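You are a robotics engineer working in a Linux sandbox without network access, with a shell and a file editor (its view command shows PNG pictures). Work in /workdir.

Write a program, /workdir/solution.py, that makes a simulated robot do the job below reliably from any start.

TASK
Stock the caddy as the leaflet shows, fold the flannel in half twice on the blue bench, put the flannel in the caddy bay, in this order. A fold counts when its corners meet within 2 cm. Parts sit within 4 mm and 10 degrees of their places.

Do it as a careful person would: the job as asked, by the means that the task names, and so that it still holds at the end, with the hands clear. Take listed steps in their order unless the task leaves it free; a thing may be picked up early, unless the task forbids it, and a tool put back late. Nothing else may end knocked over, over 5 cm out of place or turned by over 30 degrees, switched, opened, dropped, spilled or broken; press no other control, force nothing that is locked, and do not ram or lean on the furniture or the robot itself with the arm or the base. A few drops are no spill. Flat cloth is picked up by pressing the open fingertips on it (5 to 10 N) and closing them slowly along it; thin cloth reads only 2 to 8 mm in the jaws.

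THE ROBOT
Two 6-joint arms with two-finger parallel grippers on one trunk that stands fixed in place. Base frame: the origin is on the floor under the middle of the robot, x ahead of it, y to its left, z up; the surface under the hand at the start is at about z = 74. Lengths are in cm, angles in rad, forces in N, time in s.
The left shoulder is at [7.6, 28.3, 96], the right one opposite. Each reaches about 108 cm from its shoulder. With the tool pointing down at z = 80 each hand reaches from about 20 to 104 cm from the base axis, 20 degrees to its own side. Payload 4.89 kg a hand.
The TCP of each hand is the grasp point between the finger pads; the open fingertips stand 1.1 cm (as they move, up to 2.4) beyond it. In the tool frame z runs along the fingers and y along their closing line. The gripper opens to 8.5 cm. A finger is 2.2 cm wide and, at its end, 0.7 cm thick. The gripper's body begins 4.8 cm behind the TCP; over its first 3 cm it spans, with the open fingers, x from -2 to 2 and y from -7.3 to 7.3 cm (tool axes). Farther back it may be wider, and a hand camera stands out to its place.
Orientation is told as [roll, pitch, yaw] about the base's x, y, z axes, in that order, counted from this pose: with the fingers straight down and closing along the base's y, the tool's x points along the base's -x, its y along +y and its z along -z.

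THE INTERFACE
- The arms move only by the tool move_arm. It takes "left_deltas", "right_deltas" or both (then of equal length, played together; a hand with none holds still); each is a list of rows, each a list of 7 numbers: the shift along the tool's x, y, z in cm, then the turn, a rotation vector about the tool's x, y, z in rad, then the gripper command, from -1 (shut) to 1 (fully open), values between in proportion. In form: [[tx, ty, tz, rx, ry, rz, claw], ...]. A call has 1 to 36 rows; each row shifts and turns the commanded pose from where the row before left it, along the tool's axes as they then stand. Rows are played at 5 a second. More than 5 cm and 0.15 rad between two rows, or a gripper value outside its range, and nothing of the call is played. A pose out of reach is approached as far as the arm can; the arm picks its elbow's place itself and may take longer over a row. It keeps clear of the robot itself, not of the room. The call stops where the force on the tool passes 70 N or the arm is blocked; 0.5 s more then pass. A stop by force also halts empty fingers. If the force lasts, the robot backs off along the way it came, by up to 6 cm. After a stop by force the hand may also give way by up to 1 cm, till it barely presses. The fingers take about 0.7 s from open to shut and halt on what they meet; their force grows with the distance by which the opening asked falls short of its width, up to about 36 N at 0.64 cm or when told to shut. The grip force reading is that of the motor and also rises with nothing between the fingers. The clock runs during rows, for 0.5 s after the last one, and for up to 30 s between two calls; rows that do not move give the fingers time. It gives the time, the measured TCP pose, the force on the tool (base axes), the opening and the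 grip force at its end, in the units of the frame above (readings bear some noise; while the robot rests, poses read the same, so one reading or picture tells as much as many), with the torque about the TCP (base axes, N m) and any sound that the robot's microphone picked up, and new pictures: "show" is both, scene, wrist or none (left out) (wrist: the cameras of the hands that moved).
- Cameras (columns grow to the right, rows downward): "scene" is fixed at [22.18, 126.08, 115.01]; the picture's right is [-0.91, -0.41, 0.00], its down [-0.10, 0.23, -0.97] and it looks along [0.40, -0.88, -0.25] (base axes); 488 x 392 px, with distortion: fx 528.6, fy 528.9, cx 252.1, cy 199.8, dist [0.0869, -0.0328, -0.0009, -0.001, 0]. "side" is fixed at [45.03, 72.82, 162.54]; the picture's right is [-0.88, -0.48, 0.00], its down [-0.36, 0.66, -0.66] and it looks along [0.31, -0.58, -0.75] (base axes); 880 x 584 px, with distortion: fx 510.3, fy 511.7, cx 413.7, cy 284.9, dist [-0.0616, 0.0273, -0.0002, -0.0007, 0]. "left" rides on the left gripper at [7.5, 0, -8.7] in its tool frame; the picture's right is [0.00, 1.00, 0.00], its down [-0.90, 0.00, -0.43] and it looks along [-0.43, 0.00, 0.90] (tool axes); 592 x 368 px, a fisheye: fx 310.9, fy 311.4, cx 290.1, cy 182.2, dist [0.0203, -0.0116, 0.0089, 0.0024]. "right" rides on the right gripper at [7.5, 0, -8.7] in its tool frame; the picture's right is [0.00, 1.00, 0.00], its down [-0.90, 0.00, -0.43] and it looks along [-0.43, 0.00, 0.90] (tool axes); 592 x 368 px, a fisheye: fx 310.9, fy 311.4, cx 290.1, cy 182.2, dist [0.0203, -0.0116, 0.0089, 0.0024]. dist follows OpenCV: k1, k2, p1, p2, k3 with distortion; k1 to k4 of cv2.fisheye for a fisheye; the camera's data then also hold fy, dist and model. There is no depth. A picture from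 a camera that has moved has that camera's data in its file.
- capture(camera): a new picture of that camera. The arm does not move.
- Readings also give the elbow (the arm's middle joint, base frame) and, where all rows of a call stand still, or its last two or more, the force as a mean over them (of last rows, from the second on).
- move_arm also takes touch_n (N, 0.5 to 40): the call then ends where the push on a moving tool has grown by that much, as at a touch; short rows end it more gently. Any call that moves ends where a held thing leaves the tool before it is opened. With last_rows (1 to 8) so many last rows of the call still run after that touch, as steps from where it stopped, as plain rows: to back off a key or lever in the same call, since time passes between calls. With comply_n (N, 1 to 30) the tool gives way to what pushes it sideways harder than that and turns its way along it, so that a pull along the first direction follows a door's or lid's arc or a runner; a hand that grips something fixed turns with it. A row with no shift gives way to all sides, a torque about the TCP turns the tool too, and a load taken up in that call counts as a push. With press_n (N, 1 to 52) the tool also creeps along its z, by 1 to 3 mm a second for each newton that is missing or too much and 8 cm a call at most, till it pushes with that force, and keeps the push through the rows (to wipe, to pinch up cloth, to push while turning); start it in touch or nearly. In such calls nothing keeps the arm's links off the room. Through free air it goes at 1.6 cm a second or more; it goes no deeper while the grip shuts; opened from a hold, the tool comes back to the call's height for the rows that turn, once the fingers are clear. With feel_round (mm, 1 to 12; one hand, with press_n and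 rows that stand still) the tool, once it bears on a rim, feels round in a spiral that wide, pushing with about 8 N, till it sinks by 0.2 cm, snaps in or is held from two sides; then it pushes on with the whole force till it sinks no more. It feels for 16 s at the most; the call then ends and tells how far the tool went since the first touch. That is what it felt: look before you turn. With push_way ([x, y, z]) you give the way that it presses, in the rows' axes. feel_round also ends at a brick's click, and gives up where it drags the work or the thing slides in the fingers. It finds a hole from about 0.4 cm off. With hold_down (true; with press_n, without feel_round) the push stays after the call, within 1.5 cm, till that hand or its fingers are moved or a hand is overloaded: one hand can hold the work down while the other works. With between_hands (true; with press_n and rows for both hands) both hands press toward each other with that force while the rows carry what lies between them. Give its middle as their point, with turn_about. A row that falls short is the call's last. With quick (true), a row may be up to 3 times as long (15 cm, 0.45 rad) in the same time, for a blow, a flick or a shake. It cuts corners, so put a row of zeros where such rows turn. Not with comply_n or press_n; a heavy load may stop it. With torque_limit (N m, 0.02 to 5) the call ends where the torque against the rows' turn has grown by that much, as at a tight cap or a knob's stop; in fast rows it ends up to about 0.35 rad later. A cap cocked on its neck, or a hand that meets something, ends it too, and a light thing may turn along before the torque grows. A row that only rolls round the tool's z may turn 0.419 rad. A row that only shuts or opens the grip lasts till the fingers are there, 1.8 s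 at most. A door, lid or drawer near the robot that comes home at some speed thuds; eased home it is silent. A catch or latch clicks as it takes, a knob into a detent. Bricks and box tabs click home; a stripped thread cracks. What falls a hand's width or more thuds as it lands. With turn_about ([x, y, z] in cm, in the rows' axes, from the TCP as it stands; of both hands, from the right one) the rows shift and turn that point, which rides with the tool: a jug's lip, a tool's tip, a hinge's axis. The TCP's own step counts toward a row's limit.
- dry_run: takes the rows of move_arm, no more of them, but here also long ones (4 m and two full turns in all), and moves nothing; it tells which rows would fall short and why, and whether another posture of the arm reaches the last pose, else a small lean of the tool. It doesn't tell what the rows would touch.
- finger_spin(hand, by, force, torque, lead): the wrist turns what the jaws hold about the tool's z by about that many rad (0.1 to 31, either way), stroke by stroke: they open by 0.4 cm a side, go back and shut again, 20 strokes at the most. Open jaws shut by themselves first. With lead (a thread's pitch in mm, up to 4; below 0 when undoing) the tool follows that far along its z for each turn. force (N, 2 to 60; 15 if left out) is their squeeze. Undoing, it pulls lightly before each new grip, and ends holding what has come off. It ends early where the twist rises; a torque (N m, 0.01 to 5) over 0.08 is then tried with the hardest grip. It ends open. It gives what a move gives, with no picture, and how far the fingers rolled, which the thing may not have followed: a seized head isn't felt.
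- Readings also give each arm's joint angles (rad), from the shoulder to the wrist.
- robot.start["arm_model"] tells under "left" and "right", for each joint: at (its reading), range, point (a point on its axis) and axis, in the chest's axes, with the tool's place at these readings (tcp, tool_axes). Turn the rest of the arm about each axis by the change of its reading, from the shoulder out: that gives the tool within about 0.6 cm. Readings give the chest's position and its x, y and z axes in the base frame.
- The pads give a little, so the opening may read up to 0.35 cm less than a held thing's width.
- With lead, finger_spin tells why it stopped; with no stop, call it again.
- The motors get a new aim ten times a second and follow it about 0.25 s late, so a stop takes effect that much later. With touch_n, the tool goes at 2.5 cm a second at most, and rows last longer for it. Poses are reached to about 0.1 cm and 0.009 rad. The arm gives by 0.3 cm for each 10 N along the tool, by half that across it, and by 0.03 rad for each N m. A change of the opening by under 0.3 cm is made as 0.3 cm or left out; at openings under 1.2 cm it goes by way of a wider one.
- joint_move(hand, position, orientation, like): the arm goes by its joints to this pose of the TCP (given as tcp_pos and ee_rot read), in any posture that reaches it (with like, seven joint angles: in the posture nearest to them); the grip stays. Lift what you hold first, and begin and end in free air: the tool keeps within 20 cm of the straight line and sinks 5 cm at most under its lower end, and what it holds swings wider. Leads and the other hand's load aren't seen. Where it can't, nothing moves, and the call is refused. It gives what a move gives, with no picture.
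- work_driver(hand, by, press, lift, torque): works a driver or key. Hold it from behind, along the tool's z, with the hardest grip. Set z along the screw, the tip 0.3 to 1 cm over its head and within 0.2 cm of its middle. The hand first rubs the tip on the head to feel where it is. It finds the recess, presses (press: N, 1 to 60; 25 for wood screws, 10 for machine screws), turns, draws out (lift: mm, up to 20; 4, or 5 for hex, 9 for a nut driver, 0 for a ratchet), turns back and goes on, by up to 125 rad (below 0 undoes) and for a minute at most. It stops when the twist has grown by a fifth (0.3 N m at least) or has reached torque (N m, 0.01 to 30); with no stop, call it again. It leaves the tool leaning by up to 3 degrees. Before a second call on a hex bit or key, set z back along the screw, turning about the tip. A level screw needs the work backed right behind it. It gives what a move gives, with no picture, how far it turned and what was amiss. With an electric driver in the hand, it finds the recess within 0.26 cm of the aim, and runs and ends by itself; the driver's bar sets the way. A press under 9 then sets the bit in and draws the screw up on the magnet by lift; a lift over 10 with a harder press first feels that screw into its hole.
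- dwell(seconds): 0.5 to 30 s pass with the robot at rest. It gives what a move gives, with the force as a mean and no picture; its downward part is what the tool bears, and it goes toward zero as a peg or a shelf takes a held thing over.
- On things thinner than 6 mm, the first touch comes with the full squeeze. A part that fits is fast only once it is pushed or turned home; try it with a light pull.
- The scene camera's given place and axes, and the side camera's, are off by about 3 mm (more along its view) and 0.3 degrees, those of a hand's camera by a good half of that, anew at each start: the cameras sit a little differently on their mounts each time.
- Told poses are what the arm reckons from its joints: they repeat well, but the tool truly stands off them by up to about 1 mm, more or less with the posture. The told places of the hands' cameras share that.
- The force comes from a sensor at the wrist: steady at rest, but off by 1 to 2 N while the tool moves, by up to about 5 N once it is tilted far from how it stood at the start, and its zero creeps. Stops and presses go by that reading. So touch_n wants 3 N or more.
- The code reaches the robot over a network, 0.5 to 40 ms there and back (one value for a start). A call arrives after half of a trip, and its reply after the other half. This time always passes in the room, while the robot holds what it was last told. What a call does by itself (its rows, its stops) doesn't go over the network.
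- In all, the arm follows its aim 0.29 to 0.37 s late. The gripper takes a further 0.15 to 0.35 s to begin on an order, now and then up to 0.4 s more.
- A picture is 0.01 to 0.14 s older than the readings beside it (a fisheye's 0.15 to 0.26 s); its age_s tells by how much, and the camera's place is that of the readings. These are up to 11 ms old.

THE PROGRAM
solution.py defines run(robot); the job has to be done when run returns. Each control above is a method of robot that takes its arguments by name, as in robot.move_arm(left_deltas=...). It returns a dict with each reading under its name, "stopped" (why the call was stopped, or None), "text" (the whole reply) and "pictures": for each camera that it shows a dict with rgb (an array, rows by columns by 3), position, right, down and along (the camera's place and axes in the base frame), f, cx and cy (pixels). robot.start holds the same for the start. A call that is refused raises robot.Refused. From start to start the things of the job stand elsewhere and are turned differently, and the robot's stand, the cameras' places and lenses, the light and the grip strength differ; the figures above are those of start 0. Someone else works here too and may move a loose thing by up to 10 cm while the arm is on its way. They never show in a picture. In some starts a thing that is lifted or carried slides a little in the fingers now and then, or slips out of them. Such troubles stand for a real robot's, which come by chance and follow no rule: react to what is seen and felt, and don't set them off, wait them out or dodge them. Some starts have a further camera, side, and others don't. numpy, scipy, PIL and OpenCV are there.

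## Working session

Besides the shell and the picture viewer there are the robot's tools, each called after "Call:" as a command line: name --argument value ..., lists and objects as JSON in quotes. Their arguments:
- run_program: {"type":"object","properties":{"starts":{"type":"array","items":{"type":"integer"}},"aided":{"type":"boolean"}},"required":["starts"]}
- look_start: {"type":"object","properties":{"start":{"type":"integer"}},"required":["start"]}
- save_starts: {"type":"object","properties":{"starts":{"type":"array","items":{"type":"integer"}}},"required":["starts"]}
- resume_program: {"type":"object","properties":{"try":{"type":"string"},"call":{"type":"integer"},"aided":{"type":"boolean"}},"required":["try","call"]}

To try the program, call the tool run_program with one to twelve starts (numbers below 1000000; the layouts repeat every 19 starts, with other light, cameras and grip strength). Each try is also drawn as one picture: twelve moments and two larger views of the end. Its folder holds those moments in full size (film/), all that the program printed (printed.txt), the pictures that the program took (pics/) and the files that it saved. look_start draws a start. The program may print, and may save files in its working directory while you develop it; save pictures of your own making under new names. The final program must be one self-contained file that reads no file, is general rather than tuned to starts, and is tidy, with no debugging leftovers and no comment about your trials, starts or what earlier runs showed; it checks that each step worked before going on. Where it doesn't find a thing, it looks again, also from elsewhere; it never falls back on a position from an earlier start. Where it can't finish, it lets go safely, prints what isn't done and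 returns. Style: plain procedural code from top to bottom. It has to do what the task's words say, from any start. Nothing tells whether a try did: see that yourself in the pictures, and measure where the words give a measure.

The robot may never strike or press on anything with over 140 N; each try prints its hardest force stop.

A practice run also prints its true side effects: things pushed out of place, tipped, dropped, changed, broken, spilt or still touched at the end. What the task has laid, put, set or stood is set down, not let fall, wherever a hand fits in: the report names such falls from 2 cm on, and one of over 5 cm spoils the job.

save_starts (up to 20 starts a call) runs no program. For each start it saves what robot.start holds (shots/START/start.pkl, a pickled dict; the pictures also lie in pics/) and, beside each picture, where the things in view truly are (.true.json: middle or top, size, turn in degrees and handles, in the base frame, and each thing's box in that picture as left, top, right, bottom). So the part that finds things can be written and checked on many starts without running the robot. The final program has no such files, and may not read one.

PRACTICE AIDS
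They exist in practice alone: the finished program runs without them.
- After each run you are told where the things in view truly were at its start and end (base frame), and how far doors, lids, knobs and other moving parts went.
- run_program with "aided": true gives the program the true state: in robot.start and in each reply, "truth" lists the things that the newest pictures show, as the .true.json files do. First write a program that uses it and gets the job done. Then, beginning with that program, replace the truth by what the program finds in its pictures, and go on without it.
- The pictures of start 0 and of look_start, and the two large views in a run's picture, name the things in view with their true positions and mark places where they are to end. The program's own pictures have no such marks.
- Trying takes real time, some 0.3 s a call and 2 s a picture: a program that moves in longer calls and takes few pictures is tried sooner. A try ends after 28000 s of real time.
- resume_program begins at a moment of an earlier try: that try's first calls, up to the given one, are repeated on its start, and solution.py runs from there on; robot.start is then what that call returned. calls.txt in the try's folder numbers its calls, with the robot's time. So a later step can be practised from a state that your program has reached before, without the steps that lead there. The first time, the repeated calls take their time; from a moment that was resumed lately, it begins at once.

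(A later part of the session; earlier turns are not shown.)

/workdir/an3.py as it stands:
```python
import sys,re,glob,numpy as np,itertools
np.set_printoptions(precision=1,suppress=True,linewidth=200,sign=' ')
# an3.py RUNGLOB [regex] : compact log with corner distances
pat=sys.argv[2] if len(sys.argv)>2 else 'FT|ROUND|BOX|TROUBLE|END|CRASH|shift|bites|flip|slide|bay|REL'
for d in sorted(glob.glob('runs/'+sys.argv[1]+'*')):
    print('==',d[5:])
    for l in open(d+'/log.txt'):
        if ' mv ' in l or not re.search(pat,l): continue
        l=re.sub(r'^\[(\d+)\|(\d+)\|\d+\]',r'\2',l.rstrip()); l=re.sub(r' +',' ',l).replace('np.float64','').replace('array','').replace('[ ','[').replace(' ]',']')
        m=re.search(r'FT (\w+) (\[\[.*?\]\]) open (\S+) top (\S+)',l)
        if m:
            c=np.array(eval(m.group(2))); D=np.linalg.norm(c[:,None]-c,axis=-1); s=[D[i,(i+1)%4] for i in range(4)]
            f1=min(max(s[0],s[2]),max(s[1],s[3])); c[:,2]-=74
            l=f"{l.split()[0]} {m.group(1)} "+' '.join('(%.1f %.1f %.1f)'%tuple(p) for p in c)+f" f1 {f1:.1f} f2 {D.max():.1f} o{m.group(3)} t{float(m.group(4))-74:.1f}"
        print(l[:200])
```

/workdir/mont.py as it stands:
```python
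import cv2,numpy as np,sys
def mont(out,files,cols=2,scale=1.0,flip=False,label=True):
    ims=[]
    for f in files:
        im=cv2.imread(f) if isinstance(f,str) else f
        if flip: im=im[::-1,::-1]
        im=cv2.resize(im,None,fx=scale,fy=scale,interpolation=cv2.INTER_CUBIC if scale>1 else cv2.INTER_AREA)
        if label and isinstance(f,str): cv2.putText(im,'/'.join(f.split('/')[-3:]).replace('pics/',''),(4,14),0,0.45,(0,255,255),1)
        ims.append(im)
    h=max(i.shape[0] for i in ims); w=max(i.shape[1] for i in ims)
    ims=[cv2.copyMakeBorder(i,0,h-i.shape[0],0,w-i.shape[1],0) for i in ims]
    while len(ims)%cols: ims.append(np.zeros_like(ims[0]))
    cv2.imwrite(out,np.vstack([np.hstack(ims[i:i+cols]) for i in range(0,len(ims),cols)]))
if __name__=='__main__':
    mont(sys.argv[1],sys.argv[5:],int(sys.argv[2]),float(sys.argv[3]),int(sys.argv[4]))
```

```bash
cd /workdir; python3 an3.py 039_start57 'FT (overview|ironed|END|inbay)|ROUND|BOX|TROUBLE|END|CRASH|IRON|bites|flip|SPREAD|GAVEUP' | cut -c1-170
```

```text
== 039_start57
22 TROUBLE the jar is not where it was
260 overview (97.4 22.6 0.4) (95.0 13.3 0.1) (95.9 4.3 2.1) (80.1 21.1 0.1) f1 17.4 f2 23.1 o0.28 t5.9
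260 ROUND 0 folds 0 share 0.27 stale 0
260 BOX 0 [89.71 12.64 0.08 17.67 18.32] ragged 3.98 [0.24 4.87 0.46 2.4] False
260 SPREAD None
287 overview (73.7 -10.4 0.1) (83.0 -19.6 1.2) (69.4 9.7 0.6) (88.1 19.0 1.3) f1 20.9 f2 38.9 o0.56 t2.4
287 ROUND 1 folds 0 share 0.57 stale 0
287 BOX 0 [83.94 -1.59 0.37 18.97 31.59] ragged 3.92 [0.37 0.58 -2.61 5.54] False
287 SPREAD ((24.8), np.True_, ([4., 4.]))
304 overview (84.8 -16.4 0.1) (62.3 -14.7 1.5) (61.4 15.6 0.6) (84.6 17.1 0.2) f1 23.3 f2 39.6 o0.87 t1.5
304 ROUND 2 folds 0 share 0.88 stale 0
304 BOX 0 [74.96 0.18 0.01 25.85 32.77] ragged 0.37 [0.47 0.72 0.22 0.28] False
304 SPREAD ((25.6), np.True_, ([4., 4.]))
321 overview (92.6 -16.2 0.1) (69.9 -15.7 1.3) (69.4 16.7 0.5) (91.8 15.9 0.2) f1 22.7 f2 40.3 o0.86 t2.0
321 ROUND 3 folds 0 share 0.88 stale 0
321 BOX 0 [82.07 0.05 -0.01 25.67 33.16] ragged 0.16 [0.33 0.85 0.28 0.07] False
321 SPREAD ((25.1), np.True_, ([4., 4.]))
338 overview (84.4 -16.8 0.1) (61.9 -15.5 1.5) (61.3 16.1 0.8) (84.3 16.1 0.3) f1 23.0 f2 40.2 o0.88 t1.5
338 ROUND 4 folds 0 share 0.89 stale 1
338 BOX 0 [74.4 -0.42 -0.01 26.01 33.13] ragged 0.24 [0.23 0.94 0.49 0.34] False
338 SPREAD ((25.6), np.True_, ([4., 4.]))
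355 overview (92.8 -16.5 0.1) (70.0 -15.4 1.4) (69.5 16.9 0.5) (91.9 16.6 0.6) f1 22.9 f2 40.7 o0.86 t1.8
355 ROUND 5 folds 0 share 0.89 stale 2
355 BOX 0 [82.12 0.06 0. 25.71 33.23] ragged 0.18 [0.3 0.98 0.12 -0.41] False
355 SPREAD None
396 overview (76.1 -7.8 0.1) (81.0 -17.1 0.5) (67.3 10.9 0.7) (87.4 17.5 0.4) f1 21.2 f2 35.2 o0.55 t2.6
396 ROUND 6 folds 0 share 0.57 stale 3
396 BOX 0 [83.16 0.85 0.4 21.72 30.75] ragged 4.65 [0.36 1.01 -0.37 7.8] False
396 SPREAD ((21.1), False, ([4.]))
413 overview (90.8 -16.2 1.3) (66.2 -13.4 0.1) (61.2 15.3 0.4) (87.5 14.4 0.1) f1 26.3 f2 43.2 o0.94 t2.1
413 ROUND 7 folds 0 share 0.97 stale 0
413 BOX 0 [76.5 -0.24 0.02 28.96 32.71] ragged 0.49 [0.36 2.41 1.87 0.14] False
416 IRON {'left': ([62.25, 15.18]), 'right': ([62.98, -16.31])} 6.3 {'left': (0.15), 'right': (0.14)}
421 ironed (89.7 -15.1 1.2) (64.4 -13.6 0.1) (59.2 16.9 0.5) (86.8 14.9 0.1) f1 27.7 f2 44.2 o0.97 t1.4
424 IRON {'left': ([90.01, 15.83]), 'right': ([90.74, -15.67])} 5.2 {'left': (0.14), 'right': (0.16)}
429 ironed (91.6 -13.1 0.2) (66.0 -11.6 0.1) (61.6 18.8 0.5) (89.0 18.0 0.1) f1 27.4 f2 43.8 o0.98 t1.1
432 overview (91.6 -13.1 0.2) (66.0 -11.6 0.1) (61.6 18.8 0.5) (89.0 18.0 0.1) f1 27.4 f2 43.8 o0.98 t1.1
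432 ROUND 8 folds 0 share 0.99 stale 0
432 BOX 0 [76.61 2.4 0.03 28.77 33.2] ragged 0.34 [0.06 2.02 1.16 0.6] False
435 IRON {'left': ([89.98, 18.75]), 'right': ([63.23, -13.94])} 5.5 {'left': (0.12), 'right': (0.13)}
440 ironed (91.6 -11.5 0.2) (66.9 -10.5 0.1) (63.5 19.1 0.5) (90.6 19.2 0.1) f1 27.1 f2 41.5 o0.91 t1.1
443 overview (91.6 -11.5 0.2) (66.9 -10.5 0.1) (63.5 19.1 0.5) (90.6 19.2 0.1) f1 27.1 f2 41.5 o0.91 t1.1
443 ROUND 9 folds 0 share 0.93 stale 0
443 BOX 0 [77.71 3.73 0.02 27.37 32.33] ragged 0.79 [0.47 1. 0.09 0.87] False
443 SPREAD ((21.2), False, ([4.]))
461 overview (94.1 14.9 0.7) (94.7 -13.7 0.4) (62.3 -14.5 0.7) (63.4 11.1 0.1) f1 28.6 f2 43.3 o0.94 t1.6
461 ROUND 10 folds 0 share 0.96 stale 0
461 BOX 0 [78.59 -0.07 0.04 32.38 28.5] ragged 0.43 [1.43 -0.16 0.28 0.42] False
464 IRON {'left': ([62.52, 13.02]), 'right': ([63.5 , -14.26])} 4.4 {'left': (0.12), 'right': (0.14)}
469 ironed (93.7 14.7 0.7) (94.5 -13.7 0.6) (62.0 -15.9 0.1) (63.3 11.6 0.1) f1 28.4 f2 44.1 o0.97 t1.4
472 IRON {'left': ([93.68, 14.13]), 'right': ([94.66, -13.15])} 3.8 {'left': (0.18), 'right': (0.24)}
477 ironed (94.7 15.1 0.5) (94.8 -13.5 0.1) (63.0 -16.2 0.1) (63.5 11.3 0.1) f1 28.6 f2 44.6 o0.97 t1.4
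480 overview (94.7 15.1 0.5) (94.8 -13.5 0.1) (63.0 -16.2 0.1) (63.5 11.3 0.1) f1 28.6 f2 44.6 o0.97 t1.4
480 ROUND 11 folds 0 share 0.99 stale 0
480 BOX 0 [78.67 -0.62 0.05 33.04 29.12] ragged 0.25 [1.54 -0.03 0.04 1.52] False
483 IRON {'left': ([62.1 , 12.56]), 'right': ([95.24, -13.8])} 4.6 {'left': (0.12), 'right': (0.2)}
488 ironed (92.4 15.1 0.1) (93.7 -12.5 1.0) (61.3 -13.3 0.1) (61.7 13.5 0.1) f1 27.6 f2 42.1 o0.93 t1.3
491 overview (92.4 15.1 0.1) (93.7 -12.5 1.0) (61.3 -13.3 0.1) (61.7 13.5 0.1) f1 27.6 f2 42.1 o0.93 t1.3
491 ROUND 12 folds 0 share 0.94 stale 0
491 BOX 0 [76.84 0.78 0.01 32.63 27.52] ragged 0.71 [0.16 0.44 0.73 -0.24] False
491 SPREAD ((24.7), np.True_, ([4., 4.]))
509 overview (90.1 -16.5 1.1) (61.8 -15.1 0.1) (62.2 15.7 0.3) (89.1 14.8 0.1) f1 28.4 f2 42.6 o0.94 t1.5
509 ROUND 13 folds 0 share 0.96 stale 1
509 BOX 0 [76.48 -0.33 -0.01 28.46 32.51] ragged 0.47 [0.51 0.69 1.17 0.34] False
512 IRON {'left': ([62.96, 15.42]), 'right': ([62.75, -15.89])} 3.8 {'left': (0.16), 'right': (0.14)}
517 ironed (89.4 -16.4 1.1) (61.4 -15.9 0.1) (60.6 16.5 0.1) (88.1 14.6 0.1) f1 28.0 f2 43.7 o0.96 t1.2
520 IRON {'left': ([90.22, 15.23]), 'right': ([90.01, -16.07])} 3.8 {'left': (0.17), 'right': (0.16)}
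525 ironed (90.0 -16.6 0.5) (61.4 -15.6 0.6) (61.3 16.8 0.1) (89.1 15.3 0.1) f1 28.6 f2 44.0 o0.99 t1.0
528 overview (90.0 -16.6 0.5) (61.4 -15.6 0.6) (61.3 16.8 0.1) (89.1 15.3 0.1) f1 28.6 f2 44.0 o0.99 t1.0
528 ROUND 14 folds 0 share 1.0 stale 1
528 BOX 0 [75.75 -0.11 -0.01 29. 33.18] ragged 0.29 [0.14 0.95 0.86 0.31] False
539 overview (86.1 -16.3 0.6) (59.6 -15.5 -1.6) (58.3 16.8 -1.8) (85.0 15.2 0.1) f1 26.8 f2 43.3 o0.95 t0.9
539 ROUND 15 folds 0 share 0.97 stale 1
539 BOX 0 [72.19 -0.08 -0.01 28.36 32.94] ragged 0.29 [0.39 0.13 1.07 0.38] True
539 bites [2.05 2.28] spots [59.47 14.33] [59.4 -14.21] ends [83.28 14.07] [82.73 -14.47]
539 flip draw 0 pitch -0.2
562 overview (85.4 -16.7 0.3) (85.5 -15.5 1.2) (85.9 16.4 1.6) (84.6 15.2 0.1) f1 2.3 f2 33.1 o0.5 t1.8
562 ROUND 16 folds 1 share 0.5 stale 1
562 BOX 1 [78.88 -0.28 0.01 14.3 33.48] ragged 0.16 [0.31 0.15 0.05 0.97] False
565 IRON {'left': ([85.26, 15.93]), 'right': ([85.59, -16.35])} 3.8 {'left': (0.27), 'right': (0.29)}
570 ironed (86.1 -16.9 0.2) (87.3 -16.7 0.7) (86.7 16.7 1.3) (85.1 15.4 0.1) f1 2.4 f2 33.6 o0.51 t1.6
573 overview (86.1 -16.9 0.2) (87.3 -16.7 0.7) (86.7 16.7 1.3) (85.1 15.4 0.1) f1 2.4 f2 33.6 o0.51 t1.6
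573 ROUND 17 folds 1 share 0.5 stale 1
573 BOX 1 [79.6 -0.28 0.02 14.4 33.7] ragged 0.14 [0.23 0.15 0.02 0.1] False
584 overview (90.6 6.0 0.2) (90.4 7.2 0.6) (57.4 7.4 -0.7) (59.6 6.2 -1.4) f1 2.6 f2 33.2 o0.49 t1.6
584 ROUND 18 folds 1 share 0.49 stale 1
584 BOX 1 [74.13 -0.22 -0. 33.27 14.17] ragged 0.31 [-0.15 -0.25 0.33 -0.03] True
584 bites [1.77 1.77] spots [59.45 4.7] [59.42 -5.07] ends [87. 4.64] [86.99 -5.13]
584 flip draw 1 pitch -0.1
607 overview (89.5 6.3 0.2) (89.3 7.6 0.1) (90.5 7.3 0.4) (87.9 5.7 2.0) f1 2.5 f2 3.4 o0.26 t2.5
607 ROUND 19 folds 2 share 0.25 stale 1
607 BOX 2 [82.21 -0.43 0.06 16.93 14.4] ragged 0.18 [0.77 0.12 0.22 0.27] False
610 IRON {'left': ([89.63, 6.66])} 3.8 {'left': (0.51)}
615 ironed (90.2 6.8 0.2) (90.0 8.1 0.1) (91.2 7.8 0.4) (89.6 7.4 2.4) f1 2.4 f2 2.6 o0.27 t2.5
615 GAVEUP the flannel is not folded
617 END (90.2 6.8 0.2) (90.0 8.1 0.1) (91.2 7.8 0.4) (89.6 7.4 2.4) f1 2.4 f2 2.6 o0.27 t2.5
```

```bash
cd /workdir; cat ov.py; cat sv.py; python3 ov.py 5 330 039_start57; sed -n '/|413|/,/|443|/p' runs/039_start57/log.txt | grep -v KEEP | cut -c1-230 | head -70
```

```text
from t6 import *
import re
# ov.py cols size RUN[:regex] : top views at the overviews of these runs
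ims=[]
for a in sys.argv[3:]:
    d,*sel=a.split(':'); L=open(f'runs/{d}/log.txt').read().splitlines()
    for i,l in enumerate(L):
        m=re.match(r'\[\d+\|(\d+)\|\d+\] (ROUND \d+|BOX)',l)
        if m and (not sel or re.search(sel[0],m.group(1)+' '+m.group(2))):
            n=int(m.group(1)); vs=[vpkl(f'runs/{d}/v{x:04d}.pkl') for x in (n-1,n)]
            im,P,pts,real=draw(vs,int(sys.argv[2]),None if 'BOX' in l else 24)
            if 'ROUND' in l:
                for k in L[i+1:i+40]:
                    if 'ROUND' in k or 'FT hang' in k: break
                    q=re.search(r'PINCH (\w+) \[\s*(\S+)\s+(\S+)\s*\].* w (\S+)',k)
                    if q: p=P([float(q.group(2)),float(q.group(3))]); cv2.circle(im,p,4,(255,0,255),-1); cv2.putText(im,q.group(4),(p[0]+4,p[1]+4),0,0.4,(255,255,255),1)
            cv2.putText(im,f"{d[-2:]}:{n} {m.group(2).replace('ROUND ','R')}",(2,12),0,0.45,(0,255,255),1); ims.append(im)
mont('v/a.png',ims,int(sys.argv[1]),1.0)
import sys,pickle,cv2,numpy as np,glob
from mont import mont
# sv.py cols scale RUN:n,n RUN:n ...   shows pictures by call number
ims=[]
for a in sys.argv[3:]:
    d,ns=a.split(':')
    for n in ns.split(','):
        p=pickle.load(open(f'runs/{d}/v{int(n):04d}.pkl','rb'))[0]
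        i=cv2.convertScaleAbs(np.ascontiguousarray(np.asarray(p['rgb'])[:,:,::-1]),alpha=1.3); cv2.putText(i,d[-7:]+':'+n,(4,18),0,0.65,(0,255,255),2); ims.append(i)
mont('v/a.png',ims,int(sys.argv[1]),float(sys.argv[2]))
[801|413|1154]    look right
[801|413|1154] FT overview [[90.8, -16.2, 75.3], [66.2, -13.4, 74.1], [61.2, 15.3, 74.4], [87.5, 14.4, 74.1]] open 0.94 top 76.1 sides [30.8 24.8 29.1 26.3] [43.2 35. ]
[801|413|1154] ROUND 7 folds 0 share 0.97 stale 0
[801|413|1154] BOX 0 [76.5  -0.24  0.02 28.96 32.71] ragged 0.49 [0.36 2.41 1.87 0.14] False
[807|414|1157]    mv left [66.32 11.45 79.38] err [ 0.04  0.11 -0.02] 0.007 ypl [-2.33  0.    0.  ] F [0.5, 0.1, 0.1] M [ 2.3 -4.9  1. ] w 0.0 26.6   
[807|414|1157]    mv right [ 66.71 -12.22  79.44] err [-0.12  0.07  0.04] 0.007 ypl [ 2.38 -0.01 -0.  ] F [-0.6, 0.8, 0.0] M [-3.1 15.5  1.1] w 0.0 25.6   
[809|415|1160]    mv left [66.33 11.45 76.54] err [0.05 0.11 0.74] 0.007 ypl [-2.34  0.    0.  ] F [0.0, 0.4, 1.3] M [-1.3 -5.7 -0. ] w 0.0 26.9 stopped in row 9 (left hand): the force on the tool changed by as much as was asked; 
[812|416|1165]    mv right [ 66.84 -12.26  76.54] err [0.01 0.03 0.74] 0.007 ypl [ 2.38 -0.01 -0.  ] F [-0.7, 0.1, 1.5] M [2.  7.8 0. ] w 0.0 25.9 stopped in row 10 (right hand): the force on the tool changed by as much as was ask
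[812|416|1165] IRON {'left': array([62.25, 15.18]), 'right': array([ 62.98, -16.31])} 6.3 {'left': np.float64(0.15), 'right': np.float64(0.14)}
[817|417|1175]    mv left [64.12 13.61 75.93] err [ 0.07 -0.02 -0.62] 0.003 ypl [-2.34  0.   -0.  ] F [0.9, -1.4, 3.7] M [16.3 -3.2  0. ] w 6.36 1.2  {'press_n': 5.0} 
[817|417|1175]    mv right [ 64.68 -14.47  75.87] err [ 0.02  0.07 -0.67] 0.016 ypl [2.38 0.01 0.01] F [0.9, 2.1, 5.0] M [ 3.3 10.7  1.9] w 6.39 1.6  {'press_n': 5.0} 
[817|418|1176] FT ironing [[89.7, -15.1, 75.2], [64.4, -13.6, 74.1], [59.1, 17.1, 74.1], [86.8, 14.9, 74.1]] open 0.97 top 75.4 sides [30.2 25.4 31.2 27.8] [44.4 36.2]
[818|419|1177]    mv left [64.1  13.59 79.78] err [-0.01 -0.02 -0.15] 0.001 ypl [-2.34  0.01 -0.  ] F [0.2, -0.2, -0.3] M [3.5 0.8 2. ] w 6.32 0.1   
[818|419|1177]    mv right [ 64.61 -14.49  79.55] err [-0.05  0.01 -0.32] 0.006 ypl [2.38 0.   0.  ] F [-0.2, 0.8, -0.3] M [-6.5  9.1  2. ] w 6.36 0.0   
[820|420|1178]    mv left [64.1  19.56 89.43] err [-0.01 -0.03  0.03] 0.007 ypl [-2.34  0.    0.01] F [0.6, -0.5, -0.2] M [9.2 0.9 2.1] w 6.32 0.0   
[820|420|1178]    mv right [ 64.72 -20.44  89.42] err [0.11 0.04 0.02] 0.005 ypl [ 2.38 -0.   -0.  ] F [-0.6, 0.4, 0.2] M [1.2 9.9 2. ] w 6.36 0.1   
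[820|421|1179] FT ironed [[89.7, -15.1, 75.2], [64.4, -13.6, 74.1], [59.2, 16.9, 74.5], [86.8, 14.9, 74.1]] open 0.97 top 75.4 sides [30.2 25.4 30.9 27.7] [44.2 36.2]
[824|422|1182]    mv left [86.88 12.64 79.25] err [-0.03  0.05 -0.15] 0.012 ypl [-0.76 -0.01  0.  ] F [0.6, 0.3, 0.0] M [8.4 3.1 2.1] w 0.0 25.4   
[824|422|1182]    mv right [ 87.48 -12.57  79.38] err [-0.02  0.   -0.02] 0.002 ypl [ 0.81 -0.    0.  ] F [-0.5, 0.2, 0.0] M [ 8.5 -2.6 -0. ] w 0.0 25.0   
[826|423|1185]    mv left [86.98 12.52 76.53] err [ 0.07 -0.07  0.73] 0.004 ypl [-0.76  0.   -0.  ] F [1.0, -0.3, 1.4] M [4.8 5.1 2. ] w 0.0 25.0 stopped in row 9 (left hand): the force on the tool changed by as much as was asked;
[829|424|1189]    mv right [ 87.47 -12.55  76.56] err [-0.03  0.02  0.76] 0.002 ypl [ 0.81 -0.    0.  ] F [-0.2, 0.7, 2.0] M [ 8.3 10.1  1. ] w 0.0 25.4 stopped in row 9 (right hand): the force on the tool changed by as much as wa
[829|424|1189] IRON {'left': array([90.01, 15.83]), 'right': array([ 90.74, -15.67])} 5.2 {'left': np.float64(0.14), 'right': np.float64(0.16)}
[833|425|1197]    mv left [88.73 14.34 76.13] err [-0.05 -0.08 -0.41] 0.009 ypl [-0.76 -0.   -0.01] F [-0.3, -3.3, 4.8] M [26.9 -0.7 -1.1] w 5.37 0.0  {'press_n': 5.0} 
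[833|425|1197]    mv right [ 89.36 -14.31  76.16] err [-0.    0.05 -0.4 ] 0.004 ypl [0.81 0.   0.  ] F [-2.0, 2.4, 5.4] M [-17.7   0.3   5.1] w 5.37 2.2  {'press_n': 5.0} 
[833|426|1197] FT ironing [[90.7, -14.2, 74.7], [65.1, -12.8, 74.1], [61.0, 17.9, 74.4], [87.5, 16.6, 74.1]] open 0.97 top 75.1 sides [31.  25.6 31.  26.5] [43.7 37. ]
[834|427|1200]    mv left [88.73 14.47 79.95] err [-0.01  0.1  -0.18] 0.008 ypl [-0.76  0.   -0.  ] F [0.6, 0.1, 0.0] M [7.7 3.7 3. ] w 5.27 0.0   
[834|427|1200]    mv right [ 89.39 -14.42  79.9 ] err [ 0.03 -0.1  -0.26] 0.003 ypl [0.81 0.   0.  ] F [-0.6, 0.5, 0.0] M [10.6  0.9  2. ] w 5.27 0.0   
[836|428|1201]    mv left [88.79 20.47 89.36] err [ 0.06  0.01 -0.04] 0.003 ypl [-0.76  0.   -0.  ] F [0.3, -0.2, -0.5] M [-0.1  4.2  2. ] w 5.27 0.0   
[836|428|1201]    mv right [ 89.44 -20.38  89.42] err [0.05 0.04 0.02] 0.002 ypl [0.81 0.   0.  ] F [-0.6, 0.9, 0.1] M [13.3  6.6  2. ] w 5.27 0.1   
[836|429|1201] FT ironed [[91.6, -13.1, 74.2], [66.0, -11.6, 74.1], [61.6, 18.8, 74.5], [89.0, 18.0, 74.1]] open 0.98 top 75.1 sides [31.2 25.6 30.7 27.4] [43.8 37.5]
[838|430|1203]    mv left [ 70.84  10.83 108.36] err [ 0.01 -0.05 -0.04] 0.006 ypl [ 0. -0.  0.] F [0.5, 0.2, -0.3] M [2. 7. 1.] w 8.53 0.0   
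[838|430|1203]    mv right [ 70.89 -11.08 108.4 ] err [ 0.06  0.04 -0.  ] 0.005 ypl [ 0. -0. -0.] F [0.2, 0.9, -0.3] M [13.  4.  2.] w 8.53 0.0   
[838|431|1203]    look left
[838|432|1204]    look right
[838|432|1205] FT overview [[91.6, -13.1, 74.2], [66.0, -11.6, 74.1], [61.6, 18.8, 74.5], [89.0, 18.0, 74.1]] open 0.98 top 75.1 sides [31.2 25.6 30.7 27.4] [43.8 37.5]
[838|432|1205] ROUND 8 folds 0 share 0.99 stale 0
[838|432|1205] BOX 0 [76.61  2.4   0.03 28.77 33.2 ] ragged 0.34 [0.06 2.02 1.16 0.6 ] False
[844|433|1208]    mv left [86.77 15.13 79.42] err [ 0.09 -0.15  0.02] 0.006 ypl [-0.76  0.    0.  ] F [0.6, 0.8, 0.0] M [12.8 -1.1  1. ] w 0.0 27.4   
[844|433|1208]    mv right [ 66.42 -10.48  79.47] err [-0.11 -0.01  0.07] 0.002 ypl [ 2.38 -0.   -0.  ] F [0.5, 0.7, 0.5] M [-10.7   1.8   2. ] w 0.0 28.6   
[847|434|1211]    mv left [86.69 15.28 76.51] err [0.01 0.   0.71] 0.005 ypl [-0.76 -0.   -0.  ] F [0.2, 0.1, 1.1] M [2.8 2.9 1. ] w 0.0 28.0 stopped in row 10 (left hand): the force on the tool changed by as much as was asked; th
[849|435|1216]    mv right [ 66.53 -10.54  76.53] err [-0.   -0.07  0.73] 0.003 ypl [ 2.38 -0.   -0.  ] F [-1.2, 0.5, 1.7] M [ 3.1 16.3  0.1] w 0.0 28.3 stopped in row 10 (right hand): the force on the tool changed by as much as w
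[849|435|1216] IRON {'left': array([89.98, 18.75]), 'right': array([ 63.23, -13.94])} 5.5 {'left': np.float64(0.12), 'right': np.float64(0.13)}
[854|436|1224]    mv left [88.52 17.18 76.08] err [-0.08 -0.12 -0.44] 0.007 ypl [-0.76 -0.01 -0.01] F [-2.1, -1.1, 4.9] M [17.   0.4  4. ] w 5.64 0.8  {'press_n': 5.0} 
[854|436|1224]    mv right [ 64.67 -12.44  76.05] err [ 0.05  0.11 -0.48] 0.010 ypl [2.38 0.01 0.  ] F [0.4, 1.3, 4.4] M [11.7 11.   1.9] w 5.64 1.2  {'press_n': 5.0} 
[854|437|1225] FT ironing [[91.5, -11.9, 74.2], [66.0, -11.5, 74.1], [63.1, 18.8, 74.4], [90.5, 19.4, 74.0]] open 0.94 top 75.1 sides [31.3 25.5 30.4 27.4] [41.8 39.4]
[855|438|1227]    mv left [88.58 17.25 79.9 ] err [ 0.04  0.04 -0.18] 0.004 ypl [-0.76 -0.   -0.01] F [0.5, 0.3, -0.3] M [8.5 1.6 4. ] w 5.58 0.0   
[855|438|1227]    mv right [ 64.63 -12.46  79.86] err [-0.02 -0.01 -0.19] 0.005 ypl [2.38 0.   0.  ] F [-0.6, 0.6, 0.0] M [-1.7 11.3 -0. ] w 5.61 0.0   
[857|439|1229]    mv left [88.55 23.21 89.4 ] err [-0.02 -0.02  0.  ] 0.004 ypl [-0.76  0.    0.  ] F [0.5, 0.5, 0.0] M [ 8.6 -2.6  2. ] w 5.58 0.1   
[857|439|1229]    mv right [ 64.71 -18.49  89.45] err [ 0.07 -0.03  0.05] 0.003 ypl [2.38 0.   0.  ] F [-0.3, 0.9, -0.3] M [-7.5 13.9  1. ] w 5.61 0.0   
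[857|440|1229] FT ironed [[91.6, -11.5, 74.2], [66.9, -10.5, 74.1], [63.5, 19.1, 74.5], [90.6, 19.2, 74.1]] open 0.91 top 75.1 sides [30.7 24.7 29.8 27.1] [41.5 38. ]
[862|441|1232]    mv left [ 71.06  13.54 108.44] err [0.05 0.01 0.04] 0.008 ypl [-0.01  0.   -0.  ] F [0.6, 0.4, -0.2] M [5.1 8.  4. ] w 8.53 0.2   
[862|441|1232]    mv right [ 71.13  -8.5  108.25] err [ 0.12 -0.03 -0.15] 0.006 ypl [ 0. -0. -0.] F [-1.0, 0.6, -0.2] M [  9.  -14.    2.1] w 8.47 0.1   
[862|442|1233]    look left
[862|443|1234]    look right
```

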